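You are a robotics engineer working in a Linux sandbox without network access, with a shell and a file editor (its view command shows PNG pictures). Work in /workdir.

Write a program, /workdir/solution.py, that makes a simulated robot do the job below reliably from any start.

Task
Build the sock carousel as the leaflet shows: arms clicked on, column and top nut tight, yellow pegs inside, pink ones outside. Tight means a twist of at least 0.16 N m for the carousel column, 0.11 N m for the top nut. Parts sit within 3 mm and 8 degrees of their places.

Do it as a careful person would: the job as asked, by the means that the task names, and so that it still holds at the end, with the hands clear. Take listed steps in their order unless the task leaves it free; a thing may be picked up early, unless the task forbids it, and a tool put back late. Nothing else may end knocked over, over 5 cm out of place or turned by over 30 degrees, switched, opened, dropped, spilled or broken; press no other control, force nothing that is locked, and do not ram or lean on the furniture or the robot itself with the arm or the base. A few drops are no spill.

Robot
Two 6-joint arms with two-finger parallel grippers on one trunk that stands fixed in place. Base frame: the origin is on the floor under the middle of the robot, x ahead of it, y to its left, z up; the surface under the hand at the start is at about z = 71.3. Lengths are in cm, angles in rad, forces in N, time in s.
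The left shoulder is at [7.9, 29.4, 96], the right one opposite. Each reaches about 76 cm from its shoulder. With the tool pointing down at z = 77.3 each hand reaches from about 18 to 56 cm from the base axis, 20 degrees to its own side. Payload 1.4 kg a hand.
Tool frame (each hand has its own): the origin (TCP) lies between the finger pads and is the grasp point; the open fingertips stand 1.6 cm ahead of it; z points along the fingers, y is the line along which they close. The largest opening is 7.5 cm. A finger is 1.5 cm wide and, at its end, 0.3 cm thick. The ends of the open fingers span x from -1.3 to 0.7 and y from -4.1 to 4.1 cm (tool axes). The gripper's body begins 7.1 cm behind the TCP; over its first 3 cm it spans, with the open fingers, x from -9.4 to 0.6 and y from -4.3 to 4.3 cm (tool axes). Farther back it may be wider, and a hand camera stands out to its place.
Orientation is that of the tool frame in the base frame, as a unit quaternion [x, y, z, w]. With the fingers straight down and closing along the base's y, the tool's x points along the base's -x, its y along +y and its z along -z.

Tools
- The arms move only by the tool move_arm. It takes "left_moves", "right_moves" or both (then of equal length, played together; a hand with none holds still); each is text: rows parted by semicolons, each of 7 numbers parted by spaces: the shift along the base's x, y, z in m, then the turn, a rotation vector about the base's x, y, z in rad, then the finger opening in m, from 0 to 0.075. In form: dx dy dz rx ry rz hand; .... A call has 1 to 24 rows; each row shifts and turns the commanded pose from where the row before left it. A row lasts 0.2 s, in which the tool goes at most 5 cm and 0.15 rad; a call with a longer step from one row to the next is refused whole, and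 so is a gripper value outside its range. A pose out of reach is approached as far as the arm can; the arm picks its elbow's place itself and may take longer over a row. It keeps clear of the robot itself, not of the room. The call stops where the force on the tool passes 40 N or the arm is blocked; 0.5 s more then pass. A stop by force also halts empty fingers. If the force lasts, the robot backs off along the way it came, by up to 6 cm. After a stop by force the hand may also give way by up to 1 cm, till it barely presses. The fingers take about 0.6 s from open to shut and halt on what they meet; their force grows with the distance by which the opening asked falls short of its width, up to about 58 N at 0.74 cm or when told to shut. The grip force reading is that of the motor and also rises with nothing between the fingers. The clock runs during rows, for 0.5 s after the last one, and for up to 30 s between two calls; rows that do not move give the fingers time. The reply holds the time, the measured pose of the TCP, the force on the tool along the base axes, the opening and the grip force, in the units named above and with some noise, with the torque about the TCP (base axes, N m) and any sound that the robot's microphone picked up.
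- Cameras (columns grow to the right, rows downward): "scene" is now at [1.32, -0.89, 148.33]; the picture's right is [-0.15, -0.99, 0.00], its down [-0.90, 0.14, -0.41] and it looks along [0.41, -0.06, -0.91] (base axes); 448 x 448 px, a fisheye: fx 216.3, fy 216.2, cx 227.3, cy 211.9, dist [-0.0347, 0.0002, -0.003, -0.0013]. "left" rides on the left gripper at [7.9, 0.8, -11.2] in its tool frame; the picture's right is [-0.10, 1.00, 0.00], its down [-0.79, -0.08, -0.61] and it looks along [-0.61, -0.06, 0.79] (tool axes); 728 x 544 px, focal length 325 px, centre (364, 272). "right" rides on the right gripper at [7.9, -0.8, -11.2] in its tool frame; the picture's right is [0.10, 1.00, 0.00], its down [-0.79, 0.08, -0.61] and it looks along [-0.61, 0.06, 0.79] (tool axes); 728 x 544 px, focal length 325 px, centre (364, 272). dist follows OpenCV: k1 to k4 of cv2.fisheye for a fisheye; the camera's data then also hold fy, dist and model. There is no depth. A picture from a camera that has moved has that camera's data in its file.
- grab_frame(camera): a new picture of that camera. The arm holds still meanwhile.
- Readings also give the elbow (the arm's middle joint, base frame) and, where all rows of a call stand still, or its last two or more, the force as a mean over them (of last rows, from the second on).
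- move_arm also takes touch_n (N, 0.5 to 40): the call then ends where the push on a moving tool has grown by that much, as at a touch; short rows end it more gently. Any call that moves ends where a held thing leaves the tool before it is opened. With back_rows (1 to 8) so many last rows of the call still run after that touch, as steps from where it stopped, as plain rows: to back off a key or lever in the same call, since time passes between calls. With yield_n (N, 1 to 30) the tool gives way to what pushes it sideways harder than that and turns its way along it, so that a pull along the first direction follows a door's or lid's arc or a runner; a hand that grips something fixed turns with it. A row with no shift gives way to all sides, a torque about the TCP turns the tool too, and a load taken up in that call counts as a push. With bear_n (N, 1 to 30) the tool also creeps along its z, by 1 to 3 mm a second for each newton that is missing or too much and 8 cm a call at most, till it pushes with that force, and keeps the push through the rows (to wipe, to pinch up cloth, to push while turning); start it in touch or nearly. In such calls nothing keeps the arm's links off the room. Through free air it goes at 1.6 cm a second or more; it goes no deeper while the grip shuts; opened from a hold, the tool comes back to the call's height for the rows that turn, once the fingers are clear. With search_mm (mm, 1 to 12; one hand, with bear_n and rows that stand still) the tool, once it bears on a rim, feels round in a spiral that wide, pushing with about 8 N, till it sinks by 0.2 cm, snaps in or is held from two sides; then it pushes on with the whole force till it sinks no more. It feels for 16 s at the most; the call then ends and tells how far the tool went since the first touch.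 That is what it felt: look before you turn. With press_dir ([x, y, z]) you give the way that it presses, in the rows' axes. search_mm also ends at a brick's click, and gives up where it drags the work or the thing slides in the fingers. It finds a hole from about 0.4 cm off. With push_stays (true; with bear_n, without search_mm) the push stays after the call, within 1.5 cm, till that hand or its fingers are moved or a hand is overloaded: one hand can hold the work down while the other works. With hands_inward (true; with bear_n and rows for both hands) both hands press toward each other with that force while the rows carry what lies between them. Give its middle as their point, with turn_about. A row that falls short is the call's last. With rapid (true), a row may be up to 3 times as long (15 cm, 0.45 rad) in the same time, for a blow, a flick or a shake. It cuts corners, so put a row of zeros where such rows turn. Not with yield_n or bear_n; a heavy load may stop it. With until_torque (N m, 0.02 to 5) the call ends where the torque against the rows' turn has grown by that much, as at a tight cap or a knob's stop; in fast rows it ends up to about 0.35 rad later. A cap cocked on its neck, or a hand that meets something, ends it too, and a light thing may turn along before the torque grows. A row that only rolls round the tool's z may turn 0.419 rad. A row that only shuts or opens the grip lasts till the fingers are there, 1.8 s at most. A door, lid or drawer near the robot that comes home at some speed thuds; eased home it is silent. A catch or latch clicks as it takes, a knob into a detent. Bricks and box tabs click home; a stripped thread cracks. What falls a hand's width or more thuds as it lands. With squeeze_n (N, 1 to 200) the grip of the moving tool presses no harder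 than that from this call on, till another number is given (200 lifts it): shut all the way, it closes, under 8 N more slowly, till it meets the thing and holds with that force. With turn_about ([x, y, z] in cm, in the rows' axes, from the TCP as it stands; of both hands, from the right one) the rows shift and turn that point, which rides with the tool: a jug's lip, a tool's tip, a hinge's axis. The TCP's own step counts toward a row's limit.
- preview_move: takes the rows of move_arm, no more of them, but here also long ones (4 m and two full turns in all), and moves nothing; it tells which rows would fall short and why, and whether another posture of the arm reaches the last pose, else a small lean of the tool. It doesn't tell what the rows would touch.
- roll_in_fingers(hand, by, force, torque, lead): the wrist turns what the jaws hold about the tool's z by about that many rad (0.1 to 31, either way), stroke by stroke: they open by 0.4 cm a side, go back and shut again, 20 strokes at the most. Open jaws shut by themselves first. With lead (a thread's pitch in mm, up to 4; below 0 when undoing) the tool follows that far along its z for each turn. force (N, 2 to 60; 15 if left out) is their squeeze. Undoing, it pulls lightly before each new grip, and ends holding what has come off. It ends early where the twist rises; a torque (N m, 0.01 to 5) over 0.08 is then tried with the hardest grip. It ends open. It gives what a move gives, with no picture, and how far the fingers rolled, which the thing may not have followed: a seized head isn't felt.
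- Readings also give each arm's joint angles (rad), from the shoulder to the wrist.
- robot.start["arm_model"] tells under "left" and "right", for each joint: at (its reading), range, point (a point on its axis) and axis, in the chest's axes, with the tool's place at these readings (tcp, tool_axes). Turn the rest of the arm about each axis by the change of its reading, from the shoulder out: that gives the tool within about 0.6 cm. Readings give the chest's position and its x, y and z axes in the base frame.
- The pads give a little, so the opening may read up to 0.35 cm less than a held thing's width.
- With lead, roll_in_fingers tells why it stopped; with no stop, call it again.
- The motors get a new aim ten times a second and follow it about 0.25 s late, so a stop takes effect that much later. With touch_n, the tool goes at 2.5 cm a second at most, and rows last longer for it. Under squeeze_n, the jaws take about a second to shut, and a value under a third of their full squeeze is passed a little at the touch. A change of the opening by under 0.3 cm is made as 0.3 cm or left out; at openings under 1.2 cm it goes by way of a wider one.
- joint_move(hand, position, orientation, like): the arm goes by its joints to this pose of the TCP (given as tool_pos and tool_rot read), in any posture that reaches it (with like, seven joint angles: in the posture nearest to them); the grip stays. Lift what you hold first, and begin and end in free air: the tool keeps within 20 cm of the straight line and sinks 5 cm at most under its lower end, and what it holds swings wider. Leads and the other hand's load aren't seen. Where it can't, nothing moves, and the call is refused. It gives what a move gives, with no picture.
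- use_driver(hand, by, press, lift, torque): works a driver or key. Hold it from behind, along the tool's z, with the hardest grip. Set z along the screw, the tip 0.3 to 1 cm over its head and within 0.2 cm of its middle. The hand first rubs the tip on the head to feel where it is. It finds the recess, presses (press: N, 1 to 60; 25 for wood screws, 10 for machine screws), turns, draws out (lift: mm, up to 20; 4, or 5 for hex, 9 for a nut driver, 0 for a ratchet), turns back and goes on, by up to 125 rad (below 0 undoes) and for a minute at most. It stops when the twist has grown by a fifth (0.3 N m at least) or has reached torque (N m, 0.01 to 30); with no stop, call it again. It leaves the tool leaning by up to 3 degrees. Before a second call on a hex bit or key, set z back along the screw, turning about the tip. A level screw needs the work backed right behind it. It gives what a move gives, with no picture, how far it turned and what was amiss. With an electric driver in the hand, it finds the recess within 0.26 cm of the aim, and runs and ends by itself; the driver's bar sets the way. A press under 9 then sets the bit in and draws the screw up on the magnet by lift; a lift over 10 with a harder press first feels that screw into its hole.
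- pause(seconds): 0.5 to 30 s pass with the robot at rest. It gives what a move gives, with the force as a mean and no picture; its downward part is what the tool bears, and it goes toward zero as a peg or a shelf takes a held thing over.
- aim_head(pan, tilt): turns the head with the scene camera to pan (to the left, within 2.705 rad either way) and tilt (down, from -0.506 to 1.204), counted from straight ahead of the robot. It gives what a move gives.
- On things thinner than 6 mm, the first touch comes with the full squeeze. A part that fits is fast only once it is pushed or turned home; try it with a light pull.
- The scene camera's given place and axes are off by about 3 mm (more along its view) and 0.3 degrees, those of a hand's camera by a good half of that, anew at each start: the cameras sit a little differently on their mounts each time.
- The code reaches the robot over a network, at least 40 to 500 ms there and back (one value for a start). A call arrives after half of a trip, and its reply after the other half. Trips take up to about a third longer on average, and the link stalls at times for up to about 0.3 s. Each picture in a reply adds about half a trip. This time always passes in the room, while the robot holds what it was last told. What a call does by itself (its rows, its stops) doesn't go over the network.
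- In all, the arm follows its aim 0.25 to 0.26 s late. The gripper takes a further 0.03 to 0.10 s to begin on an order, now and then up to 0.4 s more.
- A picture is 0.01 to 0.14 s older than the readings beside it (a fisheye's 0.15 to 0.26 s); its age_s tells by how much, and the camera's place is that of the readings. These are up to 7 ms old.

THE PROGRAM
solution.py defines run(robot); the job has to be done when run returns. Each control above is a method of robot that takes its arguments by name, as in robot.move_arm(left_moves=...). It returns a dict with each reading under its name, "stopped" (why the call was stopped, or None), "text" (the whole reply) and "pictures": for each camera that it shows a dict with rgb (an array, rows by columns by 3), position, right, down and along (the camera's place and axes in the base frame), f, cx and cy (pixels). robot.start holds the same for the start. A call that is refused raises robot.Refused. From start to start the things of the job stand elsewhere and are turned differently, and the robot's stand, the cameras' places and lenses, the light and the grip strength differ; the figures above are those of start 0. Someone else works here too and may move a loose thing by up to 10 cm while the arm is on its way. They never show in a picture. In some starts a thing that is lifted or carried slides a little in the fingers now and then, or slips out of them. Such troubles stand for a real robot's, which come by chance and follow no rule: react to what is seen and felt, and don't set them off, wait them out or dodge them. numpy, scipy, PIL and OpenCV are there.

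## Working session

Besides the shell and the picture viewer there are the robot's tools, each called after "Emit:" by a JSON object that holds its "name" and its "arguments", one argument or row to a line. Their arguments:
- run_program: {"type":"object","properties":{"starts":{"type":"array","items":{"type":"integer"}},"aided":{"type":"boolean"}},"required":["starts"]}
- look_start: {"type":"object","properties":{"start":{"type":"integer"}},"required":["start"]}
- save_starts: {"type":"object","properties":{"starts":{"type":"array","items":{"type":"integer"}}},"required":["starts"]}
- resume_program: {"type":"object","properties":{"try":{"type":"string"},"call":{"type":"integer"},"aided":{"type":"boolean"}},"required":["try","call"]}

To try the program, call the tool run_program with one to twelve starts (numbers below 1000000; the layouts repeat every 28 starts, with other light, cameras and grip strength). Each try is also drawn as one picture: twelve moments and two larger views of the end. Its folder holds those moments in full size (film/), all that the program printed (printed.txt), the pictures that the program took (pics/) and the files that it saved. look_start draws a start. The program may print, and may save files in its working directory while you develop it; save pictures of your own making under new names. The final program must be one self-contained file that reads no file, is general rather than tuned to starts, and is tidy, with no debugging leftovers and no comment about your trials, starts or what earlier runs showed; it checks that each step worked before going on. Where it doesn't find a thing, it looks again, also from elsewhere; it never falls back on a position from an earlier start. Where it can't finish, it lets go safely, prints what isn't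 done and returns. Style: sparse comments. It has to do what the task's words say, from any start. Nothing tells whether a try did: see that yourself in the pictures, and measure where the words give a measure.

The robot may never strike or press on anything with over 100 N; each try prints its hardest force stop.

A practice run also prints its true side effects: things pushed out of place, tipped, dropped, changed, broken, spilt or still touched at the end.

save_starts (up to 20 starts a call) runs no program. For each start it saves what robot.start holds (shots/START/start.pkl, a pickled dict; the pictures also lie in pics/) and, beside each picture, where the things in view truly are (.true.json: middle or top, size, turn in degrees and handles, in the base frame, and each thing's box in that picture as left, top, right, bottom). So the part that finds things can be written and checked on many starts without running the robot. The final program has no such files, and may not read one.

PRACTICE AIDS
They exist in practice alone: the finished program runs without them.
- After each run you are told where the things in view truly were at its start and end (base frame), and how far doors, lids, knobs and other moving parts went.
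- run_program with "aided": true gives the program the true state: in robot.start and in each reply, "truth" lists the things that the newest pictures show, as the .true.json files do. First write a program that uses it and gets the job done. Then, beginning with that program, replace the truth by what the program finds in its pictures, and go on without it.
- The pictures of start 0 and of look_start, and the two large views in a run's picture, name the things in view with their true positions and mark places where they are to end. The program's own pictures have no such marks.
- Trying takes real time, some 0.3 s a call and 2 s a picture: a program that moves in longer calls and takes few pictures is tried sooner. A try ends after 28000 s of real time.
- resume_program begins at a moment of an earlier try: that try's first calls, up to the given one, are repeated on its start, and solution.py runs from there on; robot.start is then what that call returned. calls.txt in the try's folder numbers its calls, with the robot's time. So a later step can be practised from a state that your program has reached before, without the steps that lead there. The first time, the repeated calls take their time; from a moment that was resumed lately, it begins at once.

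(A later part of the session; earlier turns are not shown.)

```bash
cd /workdir; cat dev/src/c_vision.py
```

```text
# ---------------------------------------------------------------- pictures

def finger_shape(side):
    def level(back, front, thickness, z):
        return oblong((front - back) / 2, thickness / 2, z, (front + back) / 2, side * thickness / 2)
    return (Shape().solid(level(-2.2, 0.6, 0.6, 0), level(-0.7, 0.45, 0.3, 1.6))
            .solid(level(-4.0, 0.65, 1.3, -2), level(-2.2, 0.6, 0.6, 0))
            .solid(level(-6.3, 0.7, 2.6, -4), level(-4.0, 0.65, 1.3, -2))
            .solid(level(-10, 0.7, 2.6, -8), level(-10, 0.7, 2.6, -5.3), level(-6.3, 0.7, 2.6, -4)))


FINGERS = {side: finger_shape(side) for side in (-1, 1)}
PALM = Shape().solid(oblong(5.5, 5, -12, -4.8), oblong(5.5, 5, -5.7, -4.8))


def camera_pose(shot):
    frame = pose(shot['position'])
    u, _, v = np.linalg.svd(np.array([shot['right'], shot['down'], shot['along']]).T)
    frame[:3, :3] = u @ v
    return frame


def grow(mask, pixels):
    size = 2 * abs(int(pixels)) + 1
    kernel = cv2.getStructuringElement(cv2.MORPH_ELLIPSE, (size, size))
    return (cv2.dilate if pixels > 0 else cv2.erode)(mask.astype(np.uint8), kernel) > 0


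TINTS = {'yellow': (0.75, 0.75, -1.5), 'pink': (1.3, -2, 0.7)}


class Picture:
    """A pinhole picture with its colour masks. clear lies outside the outlines of all its covers; free also has what
    shows in front of them by its other colour; props is where a known part is seen."""

    def __init__(self, rgb, camera, focal, centre, grey):
        self.rgb, self.camera, self.focal, self.centre = rgb.astype(np.float32), camera, focal, np.array(centre)
        self.size = np.array(rgb.shape[1::-1])
        smooth = cv2.GaussianBlur(self.rgb, (0, 0), 0.8) * (grey.mean() / grey) + 3
        red, blue = np.log(smooth[..., 0] / smooth[..., 1]), np.log(smooth[..., 2] / smooth[..., 1])
        light = smooth.mean(2)
        table = (red < -0.1) & (red > -0.33) & (blue > 0.03)
        self.light = np.median(light[table]) if table.mean() > 0.02 else 2 * grey.mean()
        self.masks = {'table': table, 'teal': red < -0.42, 'pink': (red > 0.17) & (blue > 0.02),
                      'yellow': (blue < -0.3) & (blue + 2.2 * red < -0.2),
                      'wood': (red > 0.12) & (blue < -0.18) & (blue + 2.2 * red > -0.2),
                      'white': (np.abs(red) < 0.085) & (np.abs(blue) < 0.09) & (light > 0.8 * self.light)}
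        self.free = self.clear = np.ones(table.shape, bool)
        self.props = ~self.free
        self.covers, self.view, self.gamma = [], None, 2.7

    @property
    def eye(self):
        return self.camera[:3, 3]

    def project(self, points):
        local = (points - self.eye) @ self.camera[:3, :3]
        return local[..., :2] / np.maximum(local[..., 2:], 0.5) * self.focal + self.centre

    def index(self, points):
        pixels = np.round(self.project(points)).astype(int).clip(0, self.size - 1)
        return pixels[..., 1], pixels[..., 0]

    def depth(self, points):
        return (points - self.eye) @ self.camera[:3, 2]

    def cast(self, pixel, height):
        ray = self.camera[:3, :3] @ np.r_[(pixel - self.centre) / self.focal, 1]
        return self.eye + ray * (height - self.eye[2]) / min(ray[2], -1e-3)

    def shows(self, points, skip=None):
        pixels = self.project(points)
        shown = ((pixels >= 4) & (pixels < self.size - 4)).all(-1) & (self.depth(points) > 2)
        doubtful = np.flatnonzero(shown)[~self.clear[tuple(pixels[shown].astype(int).T[::-1])]]
        for shape, frame, margin in self.covers:
            if len(doubtful) and shape is not skip:
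                back = inverse(frame)
                shown[doubtful] &= ~shape.hides(carry(back, points[doubtful]), point(back, self.eye), margin)
        return shown

    def draw(self, shape, frame, corner=(0, 0), size=None, scale=1.0, holes=False):
        """The outline of a shape, filled, in a window of the picture."""
        mask = np.zeros(tuple(self.size if size is None else size)[::-1], np.uint8)

        def fill(points, value):
            points = carry(frame, points)
            if self.depth(points).max() > 0.5:
                pixels = (self.project(points) - corner + 0.5) * scale - 0.5
                cv2.fillConvexPoly(mask, cv2.convexHull(np.int32(pixels.clip(-5000, 5000) * 16)), value, cv2.LINE_8, 4)
        for solid in shape.solids:
            fill(solid, 1)
        for rim, facing in shape.holes if holes else ():
            if (self.eye - point(frame, rim[0])) @ frame[:3, :3] @ facing > 0:
                fill(rim, 0)
        return mask > 0

    def window(self, shape, frame, margin):
        pixels = self.project(carry(frame, shape.corners)).clip(-300, self.size + 300)
        corner = np.floor(pixels.min(0) - margin).astype(int)
        return corner, np.ceil(pixels.max(0) + margin).astype(int) - corner

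    def cover(self, shape, frame, margin):
        outside = ~grow(self.draw(shape, frame), 1.5 + abs(margin) * self.focal / 10)
        self.covers, self.clear = self.covers + [(shape, frame, margin)], self.clear & outside
        for colour in ('yellow', 'pink', 'teal', 'white'):
            if shape.colour not in (None, colour):
                outside = outside | self.masks[colour]
        self.free, self.props = self.free & outside, self.props | ~outside if shape.colour else self.props

    def covered(self, bodies, margin):
        twin = copy.copy(self)
        for shape, frame in bodies:
            twin.cover(shape, frame, margin)
        return twin

    def tinted(self, colour):
        """For the pegs' colours, a twin that shows how much there is of it rather than light and shade."""
        twin = copy.copy(self)
        if colour in TINTS:
            twin.rgb, twin.gamma = np.dstack([self.rgb @ np.float32(TINTS[colour])] * 3), 1
        return twin

    def cover_hand(self, tool, opening):
        self.cover(PALM, tool, 0.2)
        for side, finger in FINGERS.items():
            self.cover(finger, tool @ pose(side * opening / 2 * Y), 0.13)


def crop(image, corner, size):
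    return cv2.warpAffine(image.astype(np.float32), np.float32([[1, 0, -corner[0]], [0, 1, -corner[1]]]),
                          (int(size[0]), int(size[1])), flags=cv2.INTER_NEAREST)


def find_edges(picture, pixels, normals, reach):
    """Distance along each normal to the nearest strong edge, and its strength. Blur is even only in linear light."""
    steps = np.arange(-reach - 2, reach + 2.01, 0.5)
    along = np.c_[-normals[:, 1], normals[:, 0]]
    profile = 0
    for side in (-1, 0, 1):
        at = np.float32(pixels[:, None] + steps[:, None] * normals[:, None] + side * along[:, None])
        profile = profile + cv2.remap(picture.rgb, at[..., 0], at[..., 1], cv2.INTER_LINEAR) / 3
    rise, steps = length(profile[:, 4:] - profile[:, :-4]) * 95 / picture.light, steps[2:-2]
    peak = np.zeros_like(rise)
    peak[:, 1:-1] = (rise[:, 1:-1] >= rise[:, :-2]) & (rise[:, 1:-1] > rise[:, 2:])
    best = (rise * peak * np.exp(-0.8 * (steps / reach) ** 2)).argmax(1).clip(1, len(steps) - 2)
    rows, linear = np.arange(len(best)), profile ** picture.gamma
    a, b, c = (length(linear[rows, best + k + 4] - linear[rows, best + k]) for k in (-1, 0, 1))
    return steps[best] + (0.25 * (a - c) / np.minimum(a - 2 * b + c, -1e-6)).clip(-0.8, 0.8), (rise * peak)[rows, best]


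def edge_rows(picture, shape, frame, reach):
    """For each visible edge point: its miss in pixels, how a nudge of the shape moves it, strength and share."""
    eye = point(inverse(frame), picture.eye)
    points, directions, share = shape.edges(eye, 4 * length(eye - shape.middle) / picture.focal)
    points, directions = carry(frame, points), directions @ frame[:3, :3].T
    keep = picture.shows(points, shape)
    if keep.sum() < 6:
        return np.zeros(0), np.zeros((0, 6)), np.zeros(0), np.zeros(0)
    points, directions = points[keep], directions[keep]
    pixels = picture.project(points)
    along = unit(picture.project(points + 1e-3 * directions) - pixels)
    normals = np.c_[-along[:, 1], along[:, 0]]
    miss, strength = find_edges(picture, pixels, normals, reach)
    slope = np.c_[normals * picture.focal, -(normals * (pixels - picture.centre)).sum(1)]
    slope = slope / picture.depth(points)[:, None] @ picture.camera[:3, :3].T
    return miss, np.c_[slope, np.cross(points - frame[:3, 3], slope)], strength, share[keep]


def stiffness(spread, axes=np.eye(3)):
    return both(axes) @ np.diag(1.0 / np.square(spread)) @ both(axes).T


@dataclass
class Fit:
    """frame with the information and pull of the edges about it, and the share of edges that were met."""
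    frame: np.ndarray
    information: np.ndarray
    pull: np.ndarray
    met: float
    count: float


def fit(pictures, shape, start, prior, centre=None, reaches=(5, 4, 3, 2, 2)):
    """Moves a shape from start until its edges lie on those of the pictures; prior holds it to centre."""
    frame, centre = start, start if centre is None else centre
    for reach in reaches:
        miss, rows, strength, share = map(np.concatenate, zip(*(edge_rows(p, shape, frame, reach) for p in pictures)))
        step, rest = np.zeros(6), miss
        for _ in range(4):
            weight = share * np.minimum(strength / 25, 1) ** 2 / (1 + (3 * rest / reach) ** 2) ** 2
            information, pull = rows.T @ (rows * weight[:, None]), rows.T @ (weight * miss)
            step = np.linalg.solve(information + prior, pull + prior @ gap(centre, frame))
            rest = miss - rows @ step
        frame = nudge(frame, step)
    met = (share * (np.abs(rest) < 0.9) * np.minimum(strength / 15, 1)).sum() / (share.sum() + 1)
    return Fit(frame, information, pull - information @ step, met, share.sum())


def agreement(picture, shape, frame, reach):
    """How well the shape's edges, as they stand, lie on edges of the picture."""
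    miss, _, strength, share = edge_rows(picture, shape, frame, reach)
    return (share * np.tanh(strength / 15) * np.exp(-2 * (miss / reach) ** 2)).sum() / (share.sum() + 10)


def hunt(picture, shape, frame, reach):
    """The few poses up to reach across the picture in which the shape's edges agree best."""
    ticks = np.linspace(-reach, reach, 11)
    trials = shifted(frame, np.array(list(product(ticks, ticks))) @ picture.camera[:3, :2].T)
    return sorted(trials, key=lambda trial: -agreement(picture, shape, trial, 5))[:4]


def coverage(picture, kind, frame):
    """Shares of the outline in view and of the right colour, and of its border of that colour and on known ground."""
    if picture.depth(carry(frame, kind.shape.corners)).min() < 2:
        return 0, 0, 0, 0
    corner, size = picture.window(kind.shape, frame, 8)
    body = picture.draw(kind.shape, frame, corner, size)
    core = grow(picture.draw(kind.shape, frame, corner, size, holes=True), -1)
    border = grow(body, 5) & ~grow(body, 2)
    free, colour, table, props = (crop(mask, corner, size) > 0 for mask in
                                  (picture.free, picture.masks[kind.colour], picture.masks['table'], picture.props))

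    def share(mask, region):
        return (mask & region).sum() / (region.sum() + 1e-3)
    ground = share(table | props, border & (free | props))
    return share(free, body), share(colour, core & free), share(colour, border & free), ground


def match_outline(picture, kind, frames, evidence, reach):
    """Slides each pose's outline over the evidence; gives the best score and shift in pixels for each."""
    middle = picture.project(point(frames[0], kind.shape.middle))
    extent = max(np.abs(picture.project(carry(frame, kind.shape.corners)) - middle).max() for frame in frames[::2])
    scale = min(1.0, 30 / extent)
    half, reach = int(extent * scale) + 5, int(reach * scale) + 2
    corner = middle + 0.5 - (half + reach) / scale
    warp = np.float32([[scale, 0, (0.5 - corner[0]) * scale - 0.5], [0, scale, (0.5 - corner[1]) * scale - 0.5]])
    patch = cv2.warpAffine(evidence, warp, (2 * (half + reach),) * 2)
    found = []
    for frame in frames:
        body = picture.draw(kind.shape, frame, corner + reach / scale, (2 * half, 2 * half), scale, holes=True)
        border = grow(body, 3) & ~body
        template = np.float32(body / (body.sum() + 1) - border / (border.sum() + 1))
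        _, score, _, best = cv2.minMaxLoc(cv2.matchTemplate(patch, template, cv2.TM_CCORR))
        found.append((score, (np.array(best) - reach) / scale))
    return found


def snap(picture, kind, frame, reach):
    """Slides a pose sideways by up to reach, until its outline covers the part's colour."""
    colour, table = (picture.masks[name] & picture.free for name in (kind.colour, 'table'))
    middle = point(frame, kind.shape.middle)
    if picture.depth(carry(frame, kind.shape.corners)).min() < 2:
        return frame
    (score, shift), = match_outline(picture, kind, [frame], np.float32(colour + 0.45 * ~(colour | table)),
                                    reach * picture.focal / picture.depth(middle))
    return shifted(frame, picture.cast(picture.project(middle) + shift, middle[2]) - middle) if score > 0.4 else frame


@dataclass
class Sighting:
    kind: Kind
    frame: np.ndarray
    fit: Fit
    score: float
    seen: float
    vote: float
    perched: bool
    part: 'Part' = None


def lying_at(kind, rest, yaw, place, lift=0.0):
    frame = kind.shape.on_table(about(Z, yaw) @ rest)
    return shifted(frame, (place - point(frame, kind.shape.middle)) * (X + Y) + lift * Z)


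def in_block(picture, place):
    return any(shape is BLOCK.shape and (np.abs(point(inverse(frame), place)) < shape.corners.max(0) - 0.9)[:2].all()
               for shape, frame, _ in picture.covers)


def guesses(picture, kind, evidence, pixel, reach, area, perched):
    every_yaw = max((turns for _, turns, _ in kind.rests), key=len)
    for rest, turns, handicap in [(tilt, every_yaw, 0.12) for tilt in kind.perches] if perched else kind.rests:
        height = point(kind.shape.on_table(rest), kind.shape.middle)[2]
        lift = max(0, TABLE + 2.4 - height) if perched else 0
        place = picture.cast(pixel, height + lift)
        if not kind.shape.radius + 1 < picture.depth(place) < (40 if perched or kind is ARM and handicap else 150):
            continue
        first = lying_at(kind, rest, 0, place, lift)
        if not 0.3 < area / (picture.draw(kind.shape, first).sum() + 1) < 6:
            continue
        frames = pose(place) @ about(Z, np.array(turns)) @ pose(-place) @ first
        found = match_outline(picture, kind, frames, evidence, reach)
        best = np.argmax([score for score, _ in found])
        if found[best][0] > 0.35:
            middle, standing_peg = pixel + found[best][1], rest is UPRIGHT and kind in PEGS.values()
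            if standing_peg and in_block(picture, picture.cast(middle, height + BLOCK_FLOOR)):
                lift = BLOCK_FLOOR
            frame = lying_at(kind, rest, turns[best], picture.cast(middle, height + lift), lift)
            yield frame, handicap
            if kind is COLUMN and len(turns) > 1:
                place = point(frame @ END_FOR_END, kind.shape.middle)
                yield lying_at(kind, rest, turns[best] + PI, place, lift), handicap


END_FOR_END = pose(COLLAR_TOP * Z, PI * X)
COLUMN_BODY = Shape().solid(ring(1.65, 0), ring(1.65, COLLAR_TOP))


def spindle_sign(picture, frame):
    """Positive if the column's thin spindle is seen where this pose has it, negative if it is seen to be missing."""
    axis = carry(frame, np.outer(np.linspace(COLLAR_TOP + 0.15, SPINDLE_TOP - 0.2, 12), Z))
    lanes = axis + np.outer([0, -0.5, 0.5], unit(np.cross(frame[:3, 2], axis[0] - picture.eye)))[:, None]
    index, pixels, masks = picture.index(lanes), picture.project(lanes), picture.masks
    hidden = grow(picture.draw(COLUMN_BODY, frame), 1) | masks['pink'] | masks['yellow'] | masks['wood']
    shown = (picture.shows(lanes.reshape(-1, 3)).reshape(3, -1) & ~hidden[index]).all(0)
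    along = unit(pixels[0, -1] - pixels[0, 0])
    miss, strength = find_edges(picture, pixels[1:].reshape(-1, 2), np.tile([-along[1], along[0]], (24, 1)), 2.5)
    edges = (np.tanh(strength / 20) * np.exp(-(miss / 2) ** 2)).reshape(2, -1).sum(0)
    return shown @ (edges - 0.7 - 0.5 * (masks['table'] | masks['teal'])[index][0]) / max(shown.sum(), 6)


def match_holes(picture, frame):
    """An arm's pose near frame, perhaps end for end, in which its bright top and dark holes match best."""
    grid = np.dstack(np.meshgrid(np.arange(-80, 81), np.arange(-24, 25), ARM_TOP * 10)) / 10
    face = np.abs(grid[12:-12, 28:-28, :2])
    pattern = np.float32((face < [ARM_END, 0.85]).all(2)) * 0.6 + 0.4
    for rim, _ in ARM.shape.holes:
        pattern[(np.abs(grid[12:-12, 28:-28] - rim.mean(0)) <= np.ptp(rim, axis=0) / 2 + 0.01).all(2)] = 0
    options = []
    for trial in frame @ about(Z, np.linspace(-0.2, 0.2, 11)):
        spots = carry(trial, grid)
        at = np.float32(picture.project(spots))
        light = cv2.remap(picture.rgb, at[..., 0], at[..., 1], cv2.INTER_LINEAR).min(2)
        shown = picture.free[picture.index(spots)] & (light > 0)
        light = np.float32(np.where(shown, light, 0.8 * np.percentile(light * shown, 90)))
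        for flip in (0, 1):
            scores = cv2.matchTemplate(light, pattern[:, ::1 - 2 * flip].copy(), cv2.TM_CCOEFF)
            _, score, _, best = cv2.minMaxLoc(scores)
            options.append((score, trial @ pose([best[0] / 10 - 2.8, best[1] / 10 - 1.2, 0], PI * flip * Z)))
    return max(options, key=lambda option: option[0])[1]


def judge(picture, kind, guess, handicap, slack, perched=False):
    """Fits and scores a guess; one that is perched may take any height and tilt."""
    guess, give = match_holes(picture, guess) if kind is ARM and guess[2, 2] > 0.5 else guess, slack + 2 * perched
    prior = stiffness([1 + perched, 1 + perched, 0.03 + give, *[0.005 + give / 12] * 2, 0.3])
    result = fit([picture], kind.shape, guess, prior, reaches=(7, 6) * perched + (5, 4, 3, 2, 2))
    seen, inside, outside, ground = coverage(picture, kind, result.frame)
    score = (inside - outside + result.met) / 2 - handicap - max(0, 0.25 - ground) * 2 - max(0, 0.7 - seen)
    score -= 0.03 * ((result.frame[2, 3] - guess[2, 3]) / (0.1 + give)) ** 2
    score -= 0.2 * perched * max(0, TABLE - 0.5 - carry(result.frame, kind.shape.corners)[:, 2].min())
    vote = 0.0
    if kind is COLUMN and guess[2, 2] < 0.5:
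        vote = spindle_sign(picture, result.frame) - spindle_sign(picture, result.frame @ END_FOR_END)
    middle = point(result.frame, kind.shape.middle)
    place = picture.cast(picture.project(middle), point(guess, kind.shape.middle)[2])
    frame = about(Z, gap(result.frame, guess)[5]) @ guess
    frame = result.frame if perched else shifted(frame, place - point(frame, kind.shape.middle))
    return Sighting(kind, frame, result, score + 0.1 * min(vote, 0), seen, vote, perched)


def is_credible(sighting):
    """An unusual pose needs better evidence."""
    if sighting.kind.on_edge(sighting.frame):
        return sighting.score > 0.75
    return not sighting.perched or min(sighting.seen, sighting.fit.met) > 0.72


def against_leaflet(picture, room, slack):
    """A column that has rolled up to the leaflet is white on white, so its edges alone have to tell."""
    places = carry(room.leaflet, box_points((-2.2, -LEAFLET_HALF, 1.6), (-0.8, LEAFLET_HALF, 1.6), 0.71))
    frames = [lying_at(COLUMN, COLUMN.rests[0][0], heading(side * room.leaflet[:3, 1]), place)
              for place in places[picture.shows(places) & (picture.depth(places) < 40)] for side in (-1, 1)]
    frames.sort(key=lambda frame: -agreement(picture, COLUMN.shape, frame, 5))
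    options = [judge(picture, COLUMN, frame, 0, slack) for frame in frames[:5]]
    options = [replace(one, score=one.fit.met) for one in options if min(one.fit.met, one.seen) > LIMIT and one.vote > 0]
    return sorted(options, key=lambda option: option.score)[-1:]


def detect(picture, room, slack, kinds, strays=(), tumbled=False):
    """The parts on the table in a picture whose camera is known to within slack. Strays may also be perched, and
    an arm that has tumbled may lie on its edge."""
    sightings = []
    for colour in dict.fromkeys(kind.colour for kind in kinds):
        mask = picture.masks[colour] & picture.free
        if colour == 'white':
            mask &= ~picture.draw(LEAFLET, room.leaflet)
        mask = grow(grow(grow(mask, 1), -2), 1)
        evidence = np.float32(mask) + 0.45 * (~picture.free | picture.masks['pink'] | picture.masks['yellow']) * ~mask
        evidence = cv2.GaussianBlur(np.float32(evidence), (0, 0), 0.7)
        for _ in range(3):
            count, labels, boxes, centres = cv2.connectedComponentsWithStats(np.uint8(mask))
            for k in range(1, count):
                area, reach, blob, options = boxes[k, 4], boxes[k, 2:4].max() / 2, labels == k, []
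                if area < 50 or not room.holds(picture.cast(centres[k], TABLE + 1), -1.5 - 2 * slack):
                    continue
                for perched, kind in [(False, kind) for kind in kinds] + [(True, kind) for kind in strays]:
                    if kind.colour == colour and not (perched and any(option.score > 0.8 for option in options)):
                        for guess, handicap in guesses(picture, kind, evidence, centres[k], reach, area, perched):
                            options.append(judge(picture, kind, guess, handicap, slack, perched))
                            enough = not tumbled or max(option.score for option in options) > 0.88
                            if kind is ARM and not perched and enough:
                                break
                best = max(filter(is_credible, options), key=lambda option: option.score, default=None)
                if best and best.score > 0.5 and room.holds(best.frame[:3, 3], -0.5 - 2 * slack):
                    sightings.append(best)
                    taken = grow(picture.draw(best.kind.shape, best.fit.frame), 3)
                    evidence[taken] = np.minimum(evidence[taken], 0.3)
                    blob &= taken
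                mask &= ~blob
            mask = grow(grow(mask, -2), 2)
    return sightings


# ---------------------------------------------------------------- the room

def plan_view(shot, scale=6):
    """The fisheye's picture as a pinhole would take it that looks straight down."""
    fisheye = camera_pose(shot)
    eye = fisheye[:3, 3]
    xs, ys = np.meshgrid(np.arange(125, -5, -1 / scale), np.arange(70, -100, -1 / scale), indexing='ij')
    local = (np.dstack([xs, ys, np.full_like(xs, TABLE)]) - eye) @ fisheye[:3, :3]
    off_axis = np.arctan2(length(local[..., :2]), local[..., 2])
    bent = off_axis * (1 + sum(k * off_axis ** (2 * i + 2) for i, k in enumerate(shot['dist'])))
    at = np.float32(unit(local[..., :2]) * bent[..., None] * [shot['f'], shot['fy']]
                    + [shot['cx'] - 0.5, shot['cy'] - 0.5])
    rgb = cv2.remap(shot['rgb'], at[..., 0], at[..., 1], cv2.INTER_CUBIC)
    camera = pose(eye)
    camera[:3, :3] = np.array([-Y, -X, -Z]).T
    colours = shot['rgb'].reshape(-1, 3).astype(float)
    grey = np.median(colours[colours.mean(1) > np.percentile(colours.mean(1), 70)], 0)
    return Picture(rgb, camera, scale * (eye[2] - TABLE), ((70 - eye[1]) * scale, (125 - eye[0]) * scale), grey)


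LEAFLET_HALF, LEAFLET_DEPTH, LEAFLET_TOP = 21.0, 19.3, 26.5
LEAFLET = Shape().solid(oblong(10, LEAFLET_HALF + 0.4, 0, 9.8),
                        oblong(0.5, LEAFLET_HALF + 0.4, LEAFLET_TOP, LEAFLET_DEPTH))


class Room:
    """The table, with x toward the wall behind it, and the leaflet that leans on that wall, from its front edge."""

    def __init__(self, plan):
        blue = cv2.blur(np.float32(plan.masks['table'] | plan.masks['teal']), (9, 9)) > 0.5
        count, labels, boxes, _ = cv2.connectedComponentsWithStats(np.uint8(grow(grow(blue, -5), 5)))
        if count < 2:
            raise Trouble('the table is not in view')
        rows, columns = np.nonzero(labels[::2, ::2] == 1 + boxes[1:, 4].argmax())
        rays = np.c_[(2 * np.c_[columns, rows] - plan.centre) / plan.focal, np.ones(len(rows))]
        points = plan.eye + rays @ plan.camera[:3, :3].T * (plan.eye[2] - TABLE)
        middle, sides, turn = cv2.minAreaRect(np.float32(points[:, :2]))
        self.table = pose([*middle, TABLE], wrap(np.radians(turn) + PI / 2 * (sides[0] > sides[1]), PI) * Z)
        self.low, self.high = np.percentile(carry(inverse(self.table), points)[:, :2], [0.1, 99.9], 0)
        self.leaflet = self.find_leaflet(plan)

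    def find_leaflet(self, plan):
        def border(inset):
            rise = np.array([1, 0, LEAFLET_TOP / LEAFLET_DEPTH])
            corners = [inset * X + (LEAFLET_HALF - inset) * side * Y for side in (1, -1)]
            return np.vstack([np.linspace(*corners, 60)] + [np.linspace(at, at + 6 * rise, 15) for at in corners])
        paper = cv2.GaussianBlur(np.float32(plan.masks['white']) - plan.masks['table'], (0, 0), 2)
        best = self.table @ pose([self.high[0] - LEAFLET_DEPTH, 0, 0])
        for pace, across in ((1, 50), (0.2, 6)):
            steps = np.array(list(product(range(-4, 5), range(-across, across + 1), range(-4, 5)))) * pace
            frames = best @ pose(steps * (X + Y), np.outer(steps[:, 2], 0.03 * Z))
            inner, outer = (paper[plan.index(carry(frames, border(inset)))].mean(1) for inset in (0.7, -0.7))
            best = frames[np.argmax(inner - outer)]
        return best

    def holds(self, points, margin):
        """Whether these places lie on the open table, at least margin from its rim and from the leaflet."""
        top, sheet = ((points - frame[:3, 3]) @ frame[:3, :2] for frame in (self.table, self.leaflet))
        within = ((top > self.low + margin) & (top < self.high - margin)).all(-1)
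        return within & ((sheet[..., 0] < -margin) | (np.abs(sheet[..., 1]) > LEAFLET_HALF + margin))


class Trouble(Exception):
    pass


class NoWay(Trouble):
    pass
```

```bash
cd /workdir; cat dev/src/a_geom.py dev/src/b_shapes.py
```

```text
"""Builds the sock carousel: column, hub, four arms, top nut, yellow pegs inside, pink pegs outside.

Lengths are in cm and angles in rad. A pose is a 4 x 4 matrix in the base frame.
"""
import copy
from contextlib import suppress
from dataclasses import dataclass, field, replace
from functools import reduce
from itertools import islice, product

import cv2
import numpy as np
from scipy.spatial.transform import Rotation

PI = np.pi
X, Y, Z = np.eye(3)
TABLE = 74.0


# ---------------------------------------------------------------- geometry

def spin(vector):
    vector = np.asarray(vector, float)
    return Rotation.from_rotvec(vector.reshape(-1, 3)).as_matrix().reshape(vector.shape[:-1] + (3, 3))


def angles(matrix):
    return Rotation.from_matrix(matrix.reshape(-1, 3, 3)).as_rotvec().reshape(matrix.shape[:-1])


def pose(at=(0, 0, 0), turn=(0, 0, 0)):
    out = np.zeros(np.broadcast_shapes(np.shape(at), np.shape(turn))[:-1] + (4, 4))
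    out[..., :3, :3], out[..., :3, 3], out[..., 3, 3] = spin(turn), at, 1
    return out


def about(axis, angle):
    return pose(turn=np.multiply.outer(angle, axis))


def inverse(frame):
    return np.linalg.inv(frame)


def carry(frame, points):
    return points @ np.swapaxes(frame[..., :3, :3], -1, -2) + frame[..., None, :3, 3]


def point(frame, local):
    return frame[..., :3, :3] @ np.asarray(local, float) + frame[..., :3, 3]


def nudge(frame, step):
    """Shifts a pose and turns it about its own origin, both along the base axes."""
    step = np.asarray(step, float)
    out = pose(frame[..., :3, 3] + step[..., :3], step[..., 3:])
    out[..., :3, :3] = out[..., :3, :3] @ frame[..., :3, :3]
    return out


def shifted(frame, shift):
    return pose(shift) @ frame


def gap(frame, origin):
    """The step that nudges origin into frame."""
    turn = frame[..., :3, :3] @ np.swapaxes(origin[..., :3, :3], -1, -2)
    return np.concatenate([frame[..., :3, 3] - origin[..., :3, 3], angles(turn)], -1)


def length(vector):
    return np.linalg.norm(vector, axis=-1)


def unit(vector):
    return vector / (length(vector)[..., None] + 1e-12)


def skew(vector):
    return np.swapaxes(np.cross(vector[..., None, :], np.eye(3)), -1, -2)


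def lever(arm):
    """Takes a step about one point to the same step about the point that lies arm away."""
    out = np.tile(np.eye(6), arm.shape[:-1] + (1, 1))
    out[..., :3, 3:] = -skew(arm)
    return out


def both(rotation):
    out = np.zeros(rotation.shape[:-2] + (6, 6))
    out[..., :3, :3] = out[..., 3:, 3:] = rotation
    return out


def heading(vector):
    return np.arctan2(vector[..., 1], vector[..., 0])


def wrap(angle, period=2 * PI):
    return (angle + period / 2) % period - period / 2


def outward(angle):
    return np.stack([np.cos(angle), np.sin(angle), np.zeros_like(angle)], -1)


# ---------------------------------------------------------------- the parts

def ring(radius, z, sides=32):
    return radius * outward(np.arange(sides) * 2 * PI / sides) + z * Z


def oblong(half_x, half_y, z, x=0.0, y=0.0):
    return np.array([[x + a * half_x, y + b * half_y, z] for a, b in ((1, -1), (1, 1), (-1, 1), (-1, -1))])


class Shape:
    """Convex solids, each lofted through level outlines, with the edges that a picture can show."""

    def __init__(self):
        self.solids, self.planes, self.holes, self.edge_list, self.colour = [], [], [], [], None

    def solid(self, *levels, creases=(), outline=True):
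        levels = np.array(levels)
        following = np.roll(levels, -1, 1)
        sides = unit(np.cross(following[:-1] - levels[:-1], levels[1:] - levels[:-1]))
        top = np.tile(Z, (1, levels.shape[1], 1))
        faces = np.concatenate([-top, sides, top])
        for i, k in np.ndindex(levels.shape[:2]):
            if outline or i in creases:
                self.edge_list.append((levels[i, k], following[i, k], faces[i, k], faces[i + 1, k], i in creases))
            if outline and i + 1 < len(levels):
                self.edge_list.append((levels[i, k], levels[i + 1, k], sides[i, k - 1], sides[i, k], False))
        self.solids.append(levels.reshape(-1, 3))
        self.planes.append((np.vstack([sides.reshape(-1, 3), -Z, Z]),
                            np.r_[(sides * levels[:-1]).sum(2).ravel(), -levels[0, 0, 2], levels[-1, 0, 2]]))
        return self.finish()

    def hole(self, rim, facing=Z):
        self.holes.append((rim, facing))
        self.edge_list += [(a, b, facing, facing, True) for a, b in zip(rim, np.roll(rim, -1, 0))]
        return self.finish()

    def add(self, other, frame):
        turn, at = frame[:3, :3], frame[:3, 3]
        self.solids += [carry(frame, solid) for solid in other.solids]
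        self.planes += [(normals @ turn.T, offsets + normals @ turn.T @ at) for normals, offsets in other.planes]
        self.edge_list += [(turn @ a + at, turn @ b + at, turn @ face_a, turn @ face_b, crease)
                           for a, b, face_a, face_b, crease in other.edge_list]
        return self.finish()

    def finish(self):
        self.start, self.end, self.face_a, self.face_b, self.crease = map(np.array, zip(*self.edge_list))
        self.corners = np.vstack(self.solids)
        self.middle = (self.corners.min(0) + self.corners.max(0)) / 2
        self.radius = length(self.corners - self.middle).max()
        return self

    def hides(self, points, eye, margin=-0.01):
        hidden = np.zeros(len(points), bool)
        for normals, offsets in self.planes:
            slope = (eye - points) @ normals.T + 1e-12
            reach = (offsets + margin - points @ normals.T) / slope
            hidden |= np.where(slope < 0, reach, 0).max(1) < np.where(slope > 0, reach, 1).min(1)
        return hidden

    def edges(self, eye, step):
        """Points on the edges seen from eye, with the edges' directions."""
        sight = eye - (self.start + self.end) / 2
        a, b = (sight * self.face_a).sum(1) > 0, (sight * self.face_b).sum(1) > 0
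        shown = np.flatnonzero((a != b) | (self.crease & a & b))
        span = self.end[shown] - self.start[shown]
        count = np.maximum(1, np.round(length(span) / step - 1)).astype(int)
        index = np.repeat(np.arange(len(shown)), count)
        share = (np.arange(len(index)) - (np.cumsum(count) - count)[index] + 1) / (count[index] + 1)
        points = self.start[shown][index] + span[index] * share[:, None]
        free = ~self.hides(points, eye)
        return points[free], unit(span)[index][free], np.minimum(1, length(span) / count / step)[index][free]

    def on_table(self, frame):
        return shifted(frame, (TABLE - carry(frame, self.corners)[:, 2].min()) * Z)


FOOT_TOP, STUD_TOP = 2.2, 3.6
COLLAR_TOP, SPINDLE_TOP, COLUMN_TOP = 8.5, 10.75, 11.9
HUB_TOP, PIN_TOP, PIN_RADIUS = 1.2, 2.1, 1.95
ARM_TOP, ARM_END, PIN_HOLE = 1.0, 4.9, -4.05
PEG_HOLES = {'yellow': 0.0, 'pink': 3.7}
PEG_NECK, PEG_TOP = 4.0, 5.3
NUT_TOP = 2.0
BLOCK_FLOOR = 0.6


def foot_shape():
    return (Shape().solid(ring(6.6, 0, 64), ring(6.6, 1.18, 64), ring(6.4, 1.38, 64), ring(2, FOOT_TOP, 64))
            .solid(ring(0.38, FOOT_TOP, 12), ring(0.38, STUD_TOP - 0.1, 12), ring(0.28, STUD_TOP, 12)))


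def column_shape():
    return (Shape().solid(ring(1.7, 0), ring(1.7, 0.5), ring(1.31, 0.9))
            .solid(ring(1.31, 0.9), ring(1.3, 7.87))
            .solid(ring(1.6, 7.87), ring(1.6, COLLAR_TOP))
            .solid(ring(0.5, COLLAR_TOP, 16), ring(0.5, SPINDLE_TOP - 0.2, 16), ring(0.33, SPINDLE_TOP, 16))
            .solid(ring(0.28, SPINDLE_TOP, 12), ring(0.28, COLUMN_TOP, 12)))


def pins_shape(shape, shown):
    for x, y, _ in ring(PIN_RADIUS, 0, 4):
        shape.solid(oblong(0.4, 0.4, HUB_TOP, x, y), oblong(0.4, 0.4, PIN_TOP - 0.1, x, y),
                    oblong(0.3, 0.3, PIN_TOP, x, y), creases=[1] * shown, outline=shown)
    return shape


def disc_shape():
    levels = ring(2.84, 0, 48), ring(2.9, 0.06, 48), ring(2.9, HUB_TOP - 0.06, 48), ring(2.84, HUB_TOP, 48)
    return Shape().solid(*levels).hole(ring(0.53, HUB_TOP, 16)).hole(ring(0.53, 0, 16), -Z)


def arm_shape():
    shape = Shape().solid(oblong(ARM_END, 0.9, 0), oblong(ARM_END, 0.9, ARM_TOP), creases=[1], outline=False)
    shape.hole(oblong(0.43, 0.43, ARM_TOP, PIN_HOLE))
    for x in PEG_HOLES.values():
        shape.hole(oblong(0.66, 0.46, ARM_TOP, x))
    return shape


def nut_shape():
    return (Shape().solid(ring(2.56, 0, 48), ring(2.6, 0.04, 48), ring(2.6, 0.37, 48), ring(2.56, 0.41, 48))
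            .solid(ring(1.5, 0.41), ring(1.5, NUT_TOP - 0.2), ring(1.32, NUT_TOP)))


def rounded_box(half, radius, z):
    """The level outlines of a box with rounded edges whose middle is at height z."""
    polar, around = np.radians(np.mgrid[15:180:30, 15:360:30])
    ball = np.sin(polar)[..., None] * outward(around) - np.cos(polar)[..., None] * Z
    return radius * ball + np.sign(ball) * np.subtract(half, radius) + z * Z


def peg_shape():
    return (Shape().solid(oblong(0.26, 0.37, 0), oblong(0.59, 0.38, 0.66), oblong(0.59, 0.38, PEG_NECK + 0.02))
            .solid(*rounded_box((1.0, 0.7, 0.65), 0.21, (PEG_NECK + PEG_TOP) / 2)))


@dataclass(eq=False)
class Kind:
    """fold: its symmetry about z. rests: the ways it lies on a table, each with the yaws to try and a handicap.
    perches: rough tilts in which it may lie on, or lean against, something else."""
    name: str
    colour: str
    count: int
    shape: Shape
    fold: int
    rests: list
    perches: np.ndarray = ()

    def __post_init__(self):
        self.shape.colour = self.colour

    def on_edge(self, frame):
        return self is ARM and abs(frame[2, 1]) > 0.9

    def like(self, frame, model):
        """The same pose, turned by the part's symmetry to lie nearest to model."""
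        if self.on_edge(frame):
            return max(frame @ HALF_TURNS, key=lambda option: (option * model)[:3, :3].sum())
        local = frame[:3, :3].T @ model[:3, :3]
        angle = np.arctan2(local[1, 0] - local[0, 1], local[0, 0] + local[1, 1])
        return frame @ about(Z, angle - wrap(angle, 2 * PI / self.fold) if self.fold else angle)


def yaws(count, span):
    return np.arange(count) * span / count


UPRIGHT = np.eye(4)
HALF_TURNS = pose(ARM_TOP / 2 * Z, PI * np.array([0 * X, X, Y, Z])) @ pose(-ARM_TOP / 2 * Z)
PEG_RESTS = [(UPRIGHT, yaws(12, PI), 0), (about(X, PI / 2 - 0.07), yaws(24, 2 * PI), 0.04),
             (about(Y, PI / 2 - 0.115), yaws(24, 2 * PI), 0.06)]
PEG_PERCHES = [about(axis, tilt) for axis in (X, Y) for tilt in (0.4, 0.8, 1.15, 1.5, 1.9)]
FOOT = Kind('foot', 'teal', 1, foot_shape(), 0, [(UPRIGHT, [0], 0)])
COLUMN = Kind('column', 'white', 1, column_shape(), 0,
              [(about(Y, PI / 2 + 0.01), yaws(36, 2 * PI), 0), (UPRIGHT, [0], 0)], about(Y, [1.33, 1.58, 1.83]))
HUB = Kind('hub', 'teal', 1, pins_shape(disc_shape(), False), 0, [(UPRIGHT, [0], 0)], [UPRIGHT])
DISC, PINS = disc_shape(), pins_shape(Shape(), True)
ARM_RESTS = [(UPRIGHT, yaws(48, 2 * PI), 0)] + [(about(X, tilt), yaws(24, PI) + turn, 0.05)
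                                                for tilt in (-PI / 2, PI / 2) for turn in (0, PI)]
ARM = Kind('arm', 'white', 4, arm_shape(), 1, ARM_RESTS, about(Y, [-0.22, 0, 0.22]))
NUT = Kind('nut', 'teal', 1, nut_shape(), 0, [(UPRIGHT, [0], 0)], [UPRIGHT])
PEGS = {colour: Kind(colour + ' peg', colour, 4, peg_shape(), 2, PEG_RESTS, PEG_PERCHES) for colour in PEG_HOLES}
BLOCK = Kind('peg block', 'wood', 1, Shape().solid(oblong(4.5, 9, 0), oblong(4.5, 9, 2.4), creases=[1]), 2,
             [(UPRIGHT, yaws(30, PI), 0)])
KINDS = [FOOT, COLUMN, HUB, ARM, NUT, *PEGS.values(), BLOCK]
```

```bash
cd /workdir; cat dev/src/e_space.py
```

```text
# ---------------------------------------------------------------- free space

def skin(solid, sides, spacing):
    """Points over the side faces of a lofted solid."""
    levels, points = solid.reshape(-1, sides, 3), []
    for low, high in zip(levels, levels[1:]):
        for outline in np.linspace(low, high, int(np.ceil(abs(high[0, 2] - low[0, 2]) / spacing)) + 1):
            for a, b in zip(outline, np.roll(outline, -1, 0)):
                points.append(np.linspace(a, b, int(np.ceil(length(b - a) / spacing)), endpoint=False))
    points = np.vstack(points)
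    return points[np.unique(np.round(points / (0.4 * spacing)), axis=0, return_index=True)[1]]


def cloud(shape, spacing):
    return np.vstack([skin(solid, (solid[:, 2] == solid[0, 2]).sum(), spacing) for solid in shape.solids])


def box_points(low, high, spacing):
    ticks = [np.linspace(a, b, int(np.ceil((b - a) / spacing)) + 1) for a, b in zip(low, high)]
    points = np.stack(np.meshgrid(*ticks), -1).reshape(-1, 3)
    return points[((points == low) | (points == high)).any(1)]


FINGER_POINTS = {side: np.vstack([skin(solid, 4, spacing)
                                  for solid, spacing in zip(finger.solids, (0.6, 0.8, 1.1, 1.6))])
                 for side, finger in FINGERS.items()}
BODY_POINTS = np.vstack([box_points((-10.3, -5, -8.6), (0.6, 5, -5.9), 1.7),
                         carry(pose([8.6, 0, -12], -0.66 * Y),
                               box_points((-1.25, -2.1, -1.25), (1.25, 2.1, 1.25), 1.4)),
                         np.linspace((-1, 0, -13), (7, 0, -12), 6),
                         *[ring(3.2, z, 8) - 4.4 * X for z in (-11, -14, -17)]])
MOTOR_POINTS = box_points((-10.5, -3.2, -4.5), (3.2, 3.2, 2.3), 3.5)
GUARDED_POINTS = np.vstack([(9.6, 0, -11.5), *(np.linspace((0.2, 3.9 * side, 1.3), (x, 6 * side, -6.3), 4)
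                                               for side in (-1, 1) for x in (0.3, -8.9))])
SIGHT_LINES = np.linspace([(7.9, 0, -17), (7.9, 0, -13.6)], (1.5, 0, -2), 14).reshape(-1, 3)
BALL = 4 * np.array([X, -X, Y, -Y, -Z])
WIDE = 7.5
TRUNK = np.array([16.2, 43.5, 86.5])
CHEST = Shape().solid(oblong(15.6, 42, 0), oblong(15.6, 42, 85.3))
MARGINS = (0.1, 0.3, 0.6, 1.0, 2.0)


def hand_points(opening, *more):
    return np.vstack([points + side * opening / 2 * Y for side, points in FINGER_POINTS.items()] + [BODY_POINTS, *more])


def pad_points(opening):
    return np.vstack([points[points[:, 1] == 0][::2] + side * opening / 2 * Y
                      for side, points in FINGER_POINTS.items()])


def arm_points(links, points):
    limbs = [carry(links[3], BALL)] + [point(links[2], share * FOREARM * Z)[..., None, :] + BALL
                                       for share in (0.4, 0.7)]
    return np.concatenate([carry(links[-1], points), carry(links[4], MOTOR_POINTS)] + limbs, -2)


class Heights:
    """The height of whatever stands on each spot, widened by each of MARGINS."""
    STEP, CORNER, SIZE = 0.2, np.array([-20.0, -95.0]), (600, 900)

    def __init__(self, ground, bodies=()):
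        self.top = ground.copy()
        for shape, frame in bodies:
            for solid in shape.solids:
                points = carry(frame, solid)
                cells = (points[:, :2] - self.CORNER) / self.STEP
                low = np.floor(cells.min(0)).astype(int).clip(0, np.array(self.SIZE) - 1)
                patch = self.top[low[0]:int(cells[:, 0].max()) + 2, low[1]:int(cells[:, 1].max()) + 2]
                mask = np.zeros(patch.shape, np.uint8)
                if mask.size:
                    cv2.fillConvexPoly(mask, cv2.convexHull(np.int32((cells - low)[:, ::-1] * 16)), 1, cv2.LINE_8, 4)
                    patch[mask > 0] = np.maximum(patch[mask > 0], points[:, 2].max())
        self.layers = np.array([cv2.dilate(self.top, cv2.getStructuringElement(
            cv2.MORPH_ELLIPSE, (2 * int(margin / self.STEP + 0.1) + 1,) * 2)) for margin in MARGINS])

    @classmethod
    def ground(cls, room, arms):
        spots = np.dstack(np.meshgrid(*map(np.arange, cls.SIZE), indexing='ij')) * cls.STEP + cls.CORNER
        table, sheet = ((spots - frame[:2, 3]) @ frame[:2, :2] for frame in (room.table, room.leaflet))
        top = np.where((table[..., 0] < room.low[0] - 8) | (table[..., 1] > room.high[1] + 2), TABLE + 5, TABLE)
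        leaning = (sheet[..., 0] > -0.4) & (sheet[..., 1] > -LEAFLET_HALF - 0.5)
        slope = TABLE + np.minimum(0.7 + LEAFLET_TOP / LEAFLET_DEPTH * sheet[..., 0], 30)
        top[leaning] = np.maximum(top, slope)[leaning]
        top[(table[..., 0] > room.high[0] - 0.5) | (table[..., 1] < room.low[1] + 0.5)] = 250
        top[(np.abs(spots) < TRUNK[:2]).all(-1)] = TRUNK[2]
        for arm in arms:
            top[length(spots - arm.shoulder[:2, 3]) < 8.5] = 101.5
        top[length(spots) < 8.5] = 250
        return np.float32(top)

    def free(self, points):
        """For each of MARGINS, which of the points keep clear by it."""
        cells = np.round((points[..., :2] - self.CORNER) / self.STEP).astype(int).clip(0, np.array(self.SIZE) - 1)
        index = cells[..., 0] * self.SIZE[1] + cells[..., 1]
        for margin, layer in zip(MARGINS, self.layers):
            top = layer.ravel()[index]
            yield margin, points[..., 2] > top + np.where(top > TABLE, margin, min(margin, 0.1))

    def clearance(self, points):
        """The largest of MARGINS by which a set of points keeps clear, or 0; over the last two axes."""
        return np.max([margin * free.all(-1) for margin, free in self.free(points)], 0)

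    def crowding(self, points):
        return sum((~free).sum(-1) / margin for margin, free in self.free(points))

    def arm_clearance(self, arm, joints, points):
        """Like clearance, for a whole arm. The robot also refuses poses that meet its trunk by its own reckoning."""
        links, allowed = arm.links(np.nan_to_num(joints)), arm.leeway(joints) > 0
        if (links[-1][..., 0, 3] < 34).any():
            guarded = carry(arm.read_tool(np.nan_to_num(joints)), GUARDED_POINTS)
            allowed &= (np.abs(guarded) > TRUNK + [1, 1, 0.5]).any(-1).all(-1)
        return self.clearance(arm_points(links, points)) * allowed


# ---------------------------------------------------------------- ways to hold a part

@dataclass
class Grips:
    """Tool poses in a part's frame, with the width held and the lean away from straight above."""
    frames: np.ndarray
    widths: np.ndarray
    leans: np.ndarray
    costs: np.ndarray

    def __getitem__(self, index):
        return Grips(self.frames[index], self.widths[index], self.leans[index], self.costs[index])

    def __add__(self, other):
        return Grips(*map(np.concatenate, zip(vars(self).values(), vars(other).values())))

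    def leaning(self, least, most):
        return self[np.abs(np.degrees(self.leans) - (least + most) / 2) < (most - least) / 2 + 0.5]

    def openings(self, play):
        return np.minimum(self.widths + play * (self.widths > 0), WIDE)


def joined(grips):
    return reduce(Grips.__add__, grips)


def pinches(place, width, leans, floor=-9.0, pad=(-0.2, 0, 0.7), turn=0.0, cost=0.0):
    """Grips that put a spot of the pads on place; the fingertips stay above floor."""
    leans = np.radians(leans)
    frames = pose(place, turn * Z) @ about(Y, PI - leans) @ pose(-np.array(pad))
    frames[:, 2, 3] += np.maximum(0, floor - carry(frames, FINGERS[1].solids[0])[..., 2].min(1))
    return Grips(frames, np.full(len(leans), width), leans, cost + 0.5 * leans ** 2)


def touches(leans, rolls):
    """Grips that put the lowest spot of the shut fingertips on the origin."""
    leans, rolls = np.radians(list(product(leans, rolls))).T
    frames = about(Y, PI - leans) @ about(Z, rolls)
    tips = carry(frames, oblong(0.57, 0.3, 1.6, -0.13))
    share = np.exp(-20 * tips[..., 2:])
    frames[:, :3, 3] = -(share * tips).sum(1) / share.sum(1)
    return Grips(frames, 0 * leans, leans, 0.5 * leans ** 2)


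def lying_pinches(leans, turn, z=4.65, widths=(1.98, 1.38), cost=0.0):
    """Fingertip grips on a peg that lies on either of its sides; with no turn they point toward its tip."""
    grips = []
    for (rest, _, _), width in zip(PEG_RESTS[1:], widths):
        frame = shifted(lying_at(PEGS['pink'], rest, 0, np.zeros(3)), -TABLE * Z)
        place, facing = point(frame, z * Z) * (X + Y), heading(-frame[:3, 2]) + turn
        grips.append(pinches(place, width, leans, 0.2, TIPS, facing, cost))
        grips[-1].frames = inverse(frame) @ grips[-1].frames
    return joined(grips)


def edge_pinches(tilt):
    """Fingertip grips on the upper edge of an arm that is tilted so about its length."""
    grips = joined(pinches((x, 0, 0.55), ARM_TOP, [0, 20, 40], pad=TIPS, turn=turn)
                   for x in (-2, 2) for turn in (0, PI))
    return replace(grips, frames=pose(ARM_TOP / 2 * Z, -tilt * X) @ grips.frames)


def variants(kind, frame):
    """The poses that are the same to a gripper."""
    return frame @ about(Z, yaws(1 if kind is ARM else 2 if kind in PEGS.values() else 36, 2 * PI))


FLAT_LEANS = [-30, -15, 0, 10, 20, 30, 40, 46, 52, 57]
PEG_LEANS = [-30, -15, 0, 10, 20, 30, 40, 50, 60]
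SIDE_LEANS = [side * lean for side in (-1, 1) for lean in (30, 40, 50, 60, 68, 75, 90, 102, 115, 130)]
CROSS_LEANS = [side * lean for side in (-1, 1) for lean in (50, 70, 90, 110, 130)]
TIPS = (-0.1, 0, 1.2)
PEG_GRIPS = (pinches((0, 0, 4.8), 1.38, PEG_LEANS, PEG_NECK + 0.35)
             + pinches((0, 0, 4.8), 1.98, PEG_LEANS, PEG_NECK + 0.35, turn=PI / 2, cost=2.5))
PEG_GRIPS.costs += np.minimum(4 * (PEG_GRIPS.leans - 0.25) ** 2, 2.5) + 3 * (PEG_GRIPS.leans < 0)
COLUMN_GRIPS = (pinches((0, 0, 7.0), 2.85, [0], pad=(0, 0, 0.8))
                + pinches((0, 0, 5.5), 2.85, SIDE_LEANS, pad=(-0.4, 0, 0.6)))
HUB_GRIPS, NUT_GRIPS = pinches((0, 0, 0.5), 5.8, FLAT_LEANS, 0.2), pinches((0, 0, 1.0), 2.85, FLAT_LEANS, 0.5)
ARM_GRIPS = pinches((PIN_HOLE + 0.2, 0, 0.5), 1.8, FLAT_LEANS, 0.2)
REVERSE_GRIPS = pinches((PIN_HOLE + 0.8, 0, 0.5), 1.8, FLAT_LEANS, 0.2, turn=PI, cost=0.9)
RAISING = lying_pinches([-32, -27], PI) + lying_pinches([42, 47, 52, 57], 0, cost=5)
# grips for fitting a part: the camera sees both the part and its slot
GRIPS = {COLUMN: COLUMN_GRIPS.leaning(0, 90), HUB: HUB_GRIPS.leaning(0, 57), NUT: NUT_GRIPS.leaning(0, 57),
         ARM: ARM_GRIPS.leaning(-15, 52) + REVERSE_GRIPS.leaning(0, 52),
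         **dict.fromkeys(PEGS.values(), PEG_GRIPS.leaning(-15, 60) + lying_pinches([-32, -27], PI, cost=3))}
# grips for moving a part about on the table
CARRIES = {COLUMN: COLUMN_GRIPS + joined(pinches(z * Z, 2.85, CROSS_LEANS, pad=TIPS, cost=0.7)
                                         for z in (2.2, 4.5, 6.8)),
           HUB: HUB_GRIPS + pinches((-0.45, 0, 0.7), 5.75, FLAT_LEANS[-4:], 0.2, TIPS, cost=0.7),
           NUT: NUT_GRIPS + pinches((-0.3, 0, 1.5), 2.75, FLAT_LEANS[-6:] + [62], 0.5, TIPS, cost=0.7),
           ARM: (ARM_GRIPS + REVERSE_GRIPS
                 + joined(pinches((x, 0, 0.5), 1.8, FLAT_LEANS[1::2], 0.2, turn=turn)
                          for x in (-1.5, 1, 3.8) for turn in (0, PI))
                 + joined(pinches((4.3 * side, 0, 0.6), 1.8, FLAT_LEANS[-4:], 0.2, TIPS, PI * (side > 0), 0.7)
                          for side in (-1, 1))),
           **dict.fromkeys(PEGS.values(), RAISING + lying_pinches([0, 25], 0) + lying_pinches([0, 25, 47, 57], PI)
                           + lying_pinches([0, 20, 35, 47, 57], PI / 2, PEG_TOP / 2, (PEG_TOP, PEG_TOP), 3))}
END_GRIPS = joined(pinches((x, 0, 0.5), 1.8, FLAT_LEANS, 0.2, turn=turn) for x in (-4.1, 4.1) for turn in (0, PI))
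EDGE_GRIPS = edge_pinches(-PI / 2) + edge_pinches(PI / 2)
PEG_CARRIES = sum((pinches((0, 0, 4.95), width, [59, 63, 66], PEG_NECK, TIPS, turn, 1 + turn / 2)
                   for width, turn in ((1.38, 0), (1.98, PI / 2))), replace(PEG_GRIPS, costs=0.3 * PEG_GRIPS.costs))
# how a standing peg comes to rest between the pads: its turn and its width there
PEG_HOLDS = [(0, 1.38), (PI / 2, 1.98), (1, 2.3), (-1, 2.3)]
TOUCHES = touches([0], [0]) + touches([15, 30, 40, 46, 52], [0, -60, 60])
LONG_TOUCHES = TOUCHES + touches([46, 52, 57], [-90, 90])
FLAT_TOUCHES = LONG_TOUCHES + touches([65, 72, 79], [-90, -60, 60, 90])
STRADDLES = pinches((2, 0, 0.2), 2.4, [-15, 0, 15, 30, 45]) + pinches((2, 0, 0.2), 2.4, [-15, 0, 15, 30, 45], turn=PI)


@dataclass
class Handle:
    """Where and how the shut fingertips drag a part, by how much, and the share of their way that it follows."""
    spots: np.ndarray
    grips: Grips
    spans: tuple
    share: float = 1.0
    push: float = 2.5
    hooks: bool = False
    cost: float = 3.0
    upright: bool = True


BESIDE_ARM = np.array([(0, 2.4, 0.55), (0, -2.4, 0.55), (6.4, 0, 0.55), (-6.4, 0, 0.55)])
PEG_HANDLES = [Handle(np.array([PEG_TOP * Z]), FLAT_TOUCHES, (6,), push=1.5, cost=15),
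               Handle(ring(0.5, 3, 4), FLAT_TOUCHES, (3,), 0.6, 1.5, cost=8, upright=False)]
HANDLES = {HUB: [Handle(np.array([HUB_TOP * Z]), TOUCHES, (3, 6, 9, 12)),
                 Handle(ring(0.9, HUB_TOP + 0.3, 6), LONG_TOUCHES, (3,), 0.6)],
           NUT: [Handle(ring(2.0, NUT_TOP - 0.4, 12), LONG_TOUCHES, (3, 6), push=0.8, hooks=True),
                 Handle(ring(0.7, NUT_TOP, 8), LONG_TOUCHES, (3,), 0.4)],
           ARM: [Handle(BESIDE_ARM, LONG_TOUCHES, (4, 7, 10), push=0.8, hooks=True),
                 Handle(np.outer(list(PEG_HOLES.values()), X) + ARM_TOP * Z, TOUCHES, (3, 6), cost=6)],
           **dict.fromkeys(PEGS.values(), PEG_HANDLES)}


@dataclass
class Move:
    """Carrying a part with one grip from source to target; index is its slot, unless it is only set down again."""
    cost: float
    part: Part
    hand: 'Hand'
    grip: Grips
    source: np.ndarray
    target: np.ndarray
    index: int = None
    spin: float = 0.0
    handle: Handle = None

    @property
    def way(self):
        return self.handle.share * (self.target - self.source)[:3, 3]

    def settled(self, width):
        """This move, after the pads have turned a standing peg so that it shows this width."""
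        planned, askew = heading(self.grip.frames[0, :3, 1]) - PI / 2, gap(self.source, self.part.frame)[5]
        misfits = [abs(across - 0.08 - width) + 0.05 * abs(wrap(turn - planned - askew, PI))
                   for turn, across in PEG_HOLDS]
        turn, width = PEG_HOLDS[np.argmin(misfits)]
        back = about(Z, wrap(planned - turn, PI))
        grip = replace(self.grip, frames=inverse(back) @ self.grip.frames, widths=np.array([width]))
        return replace(self, grip=grip, source=self.source @ back, target=self.target @ back)
```

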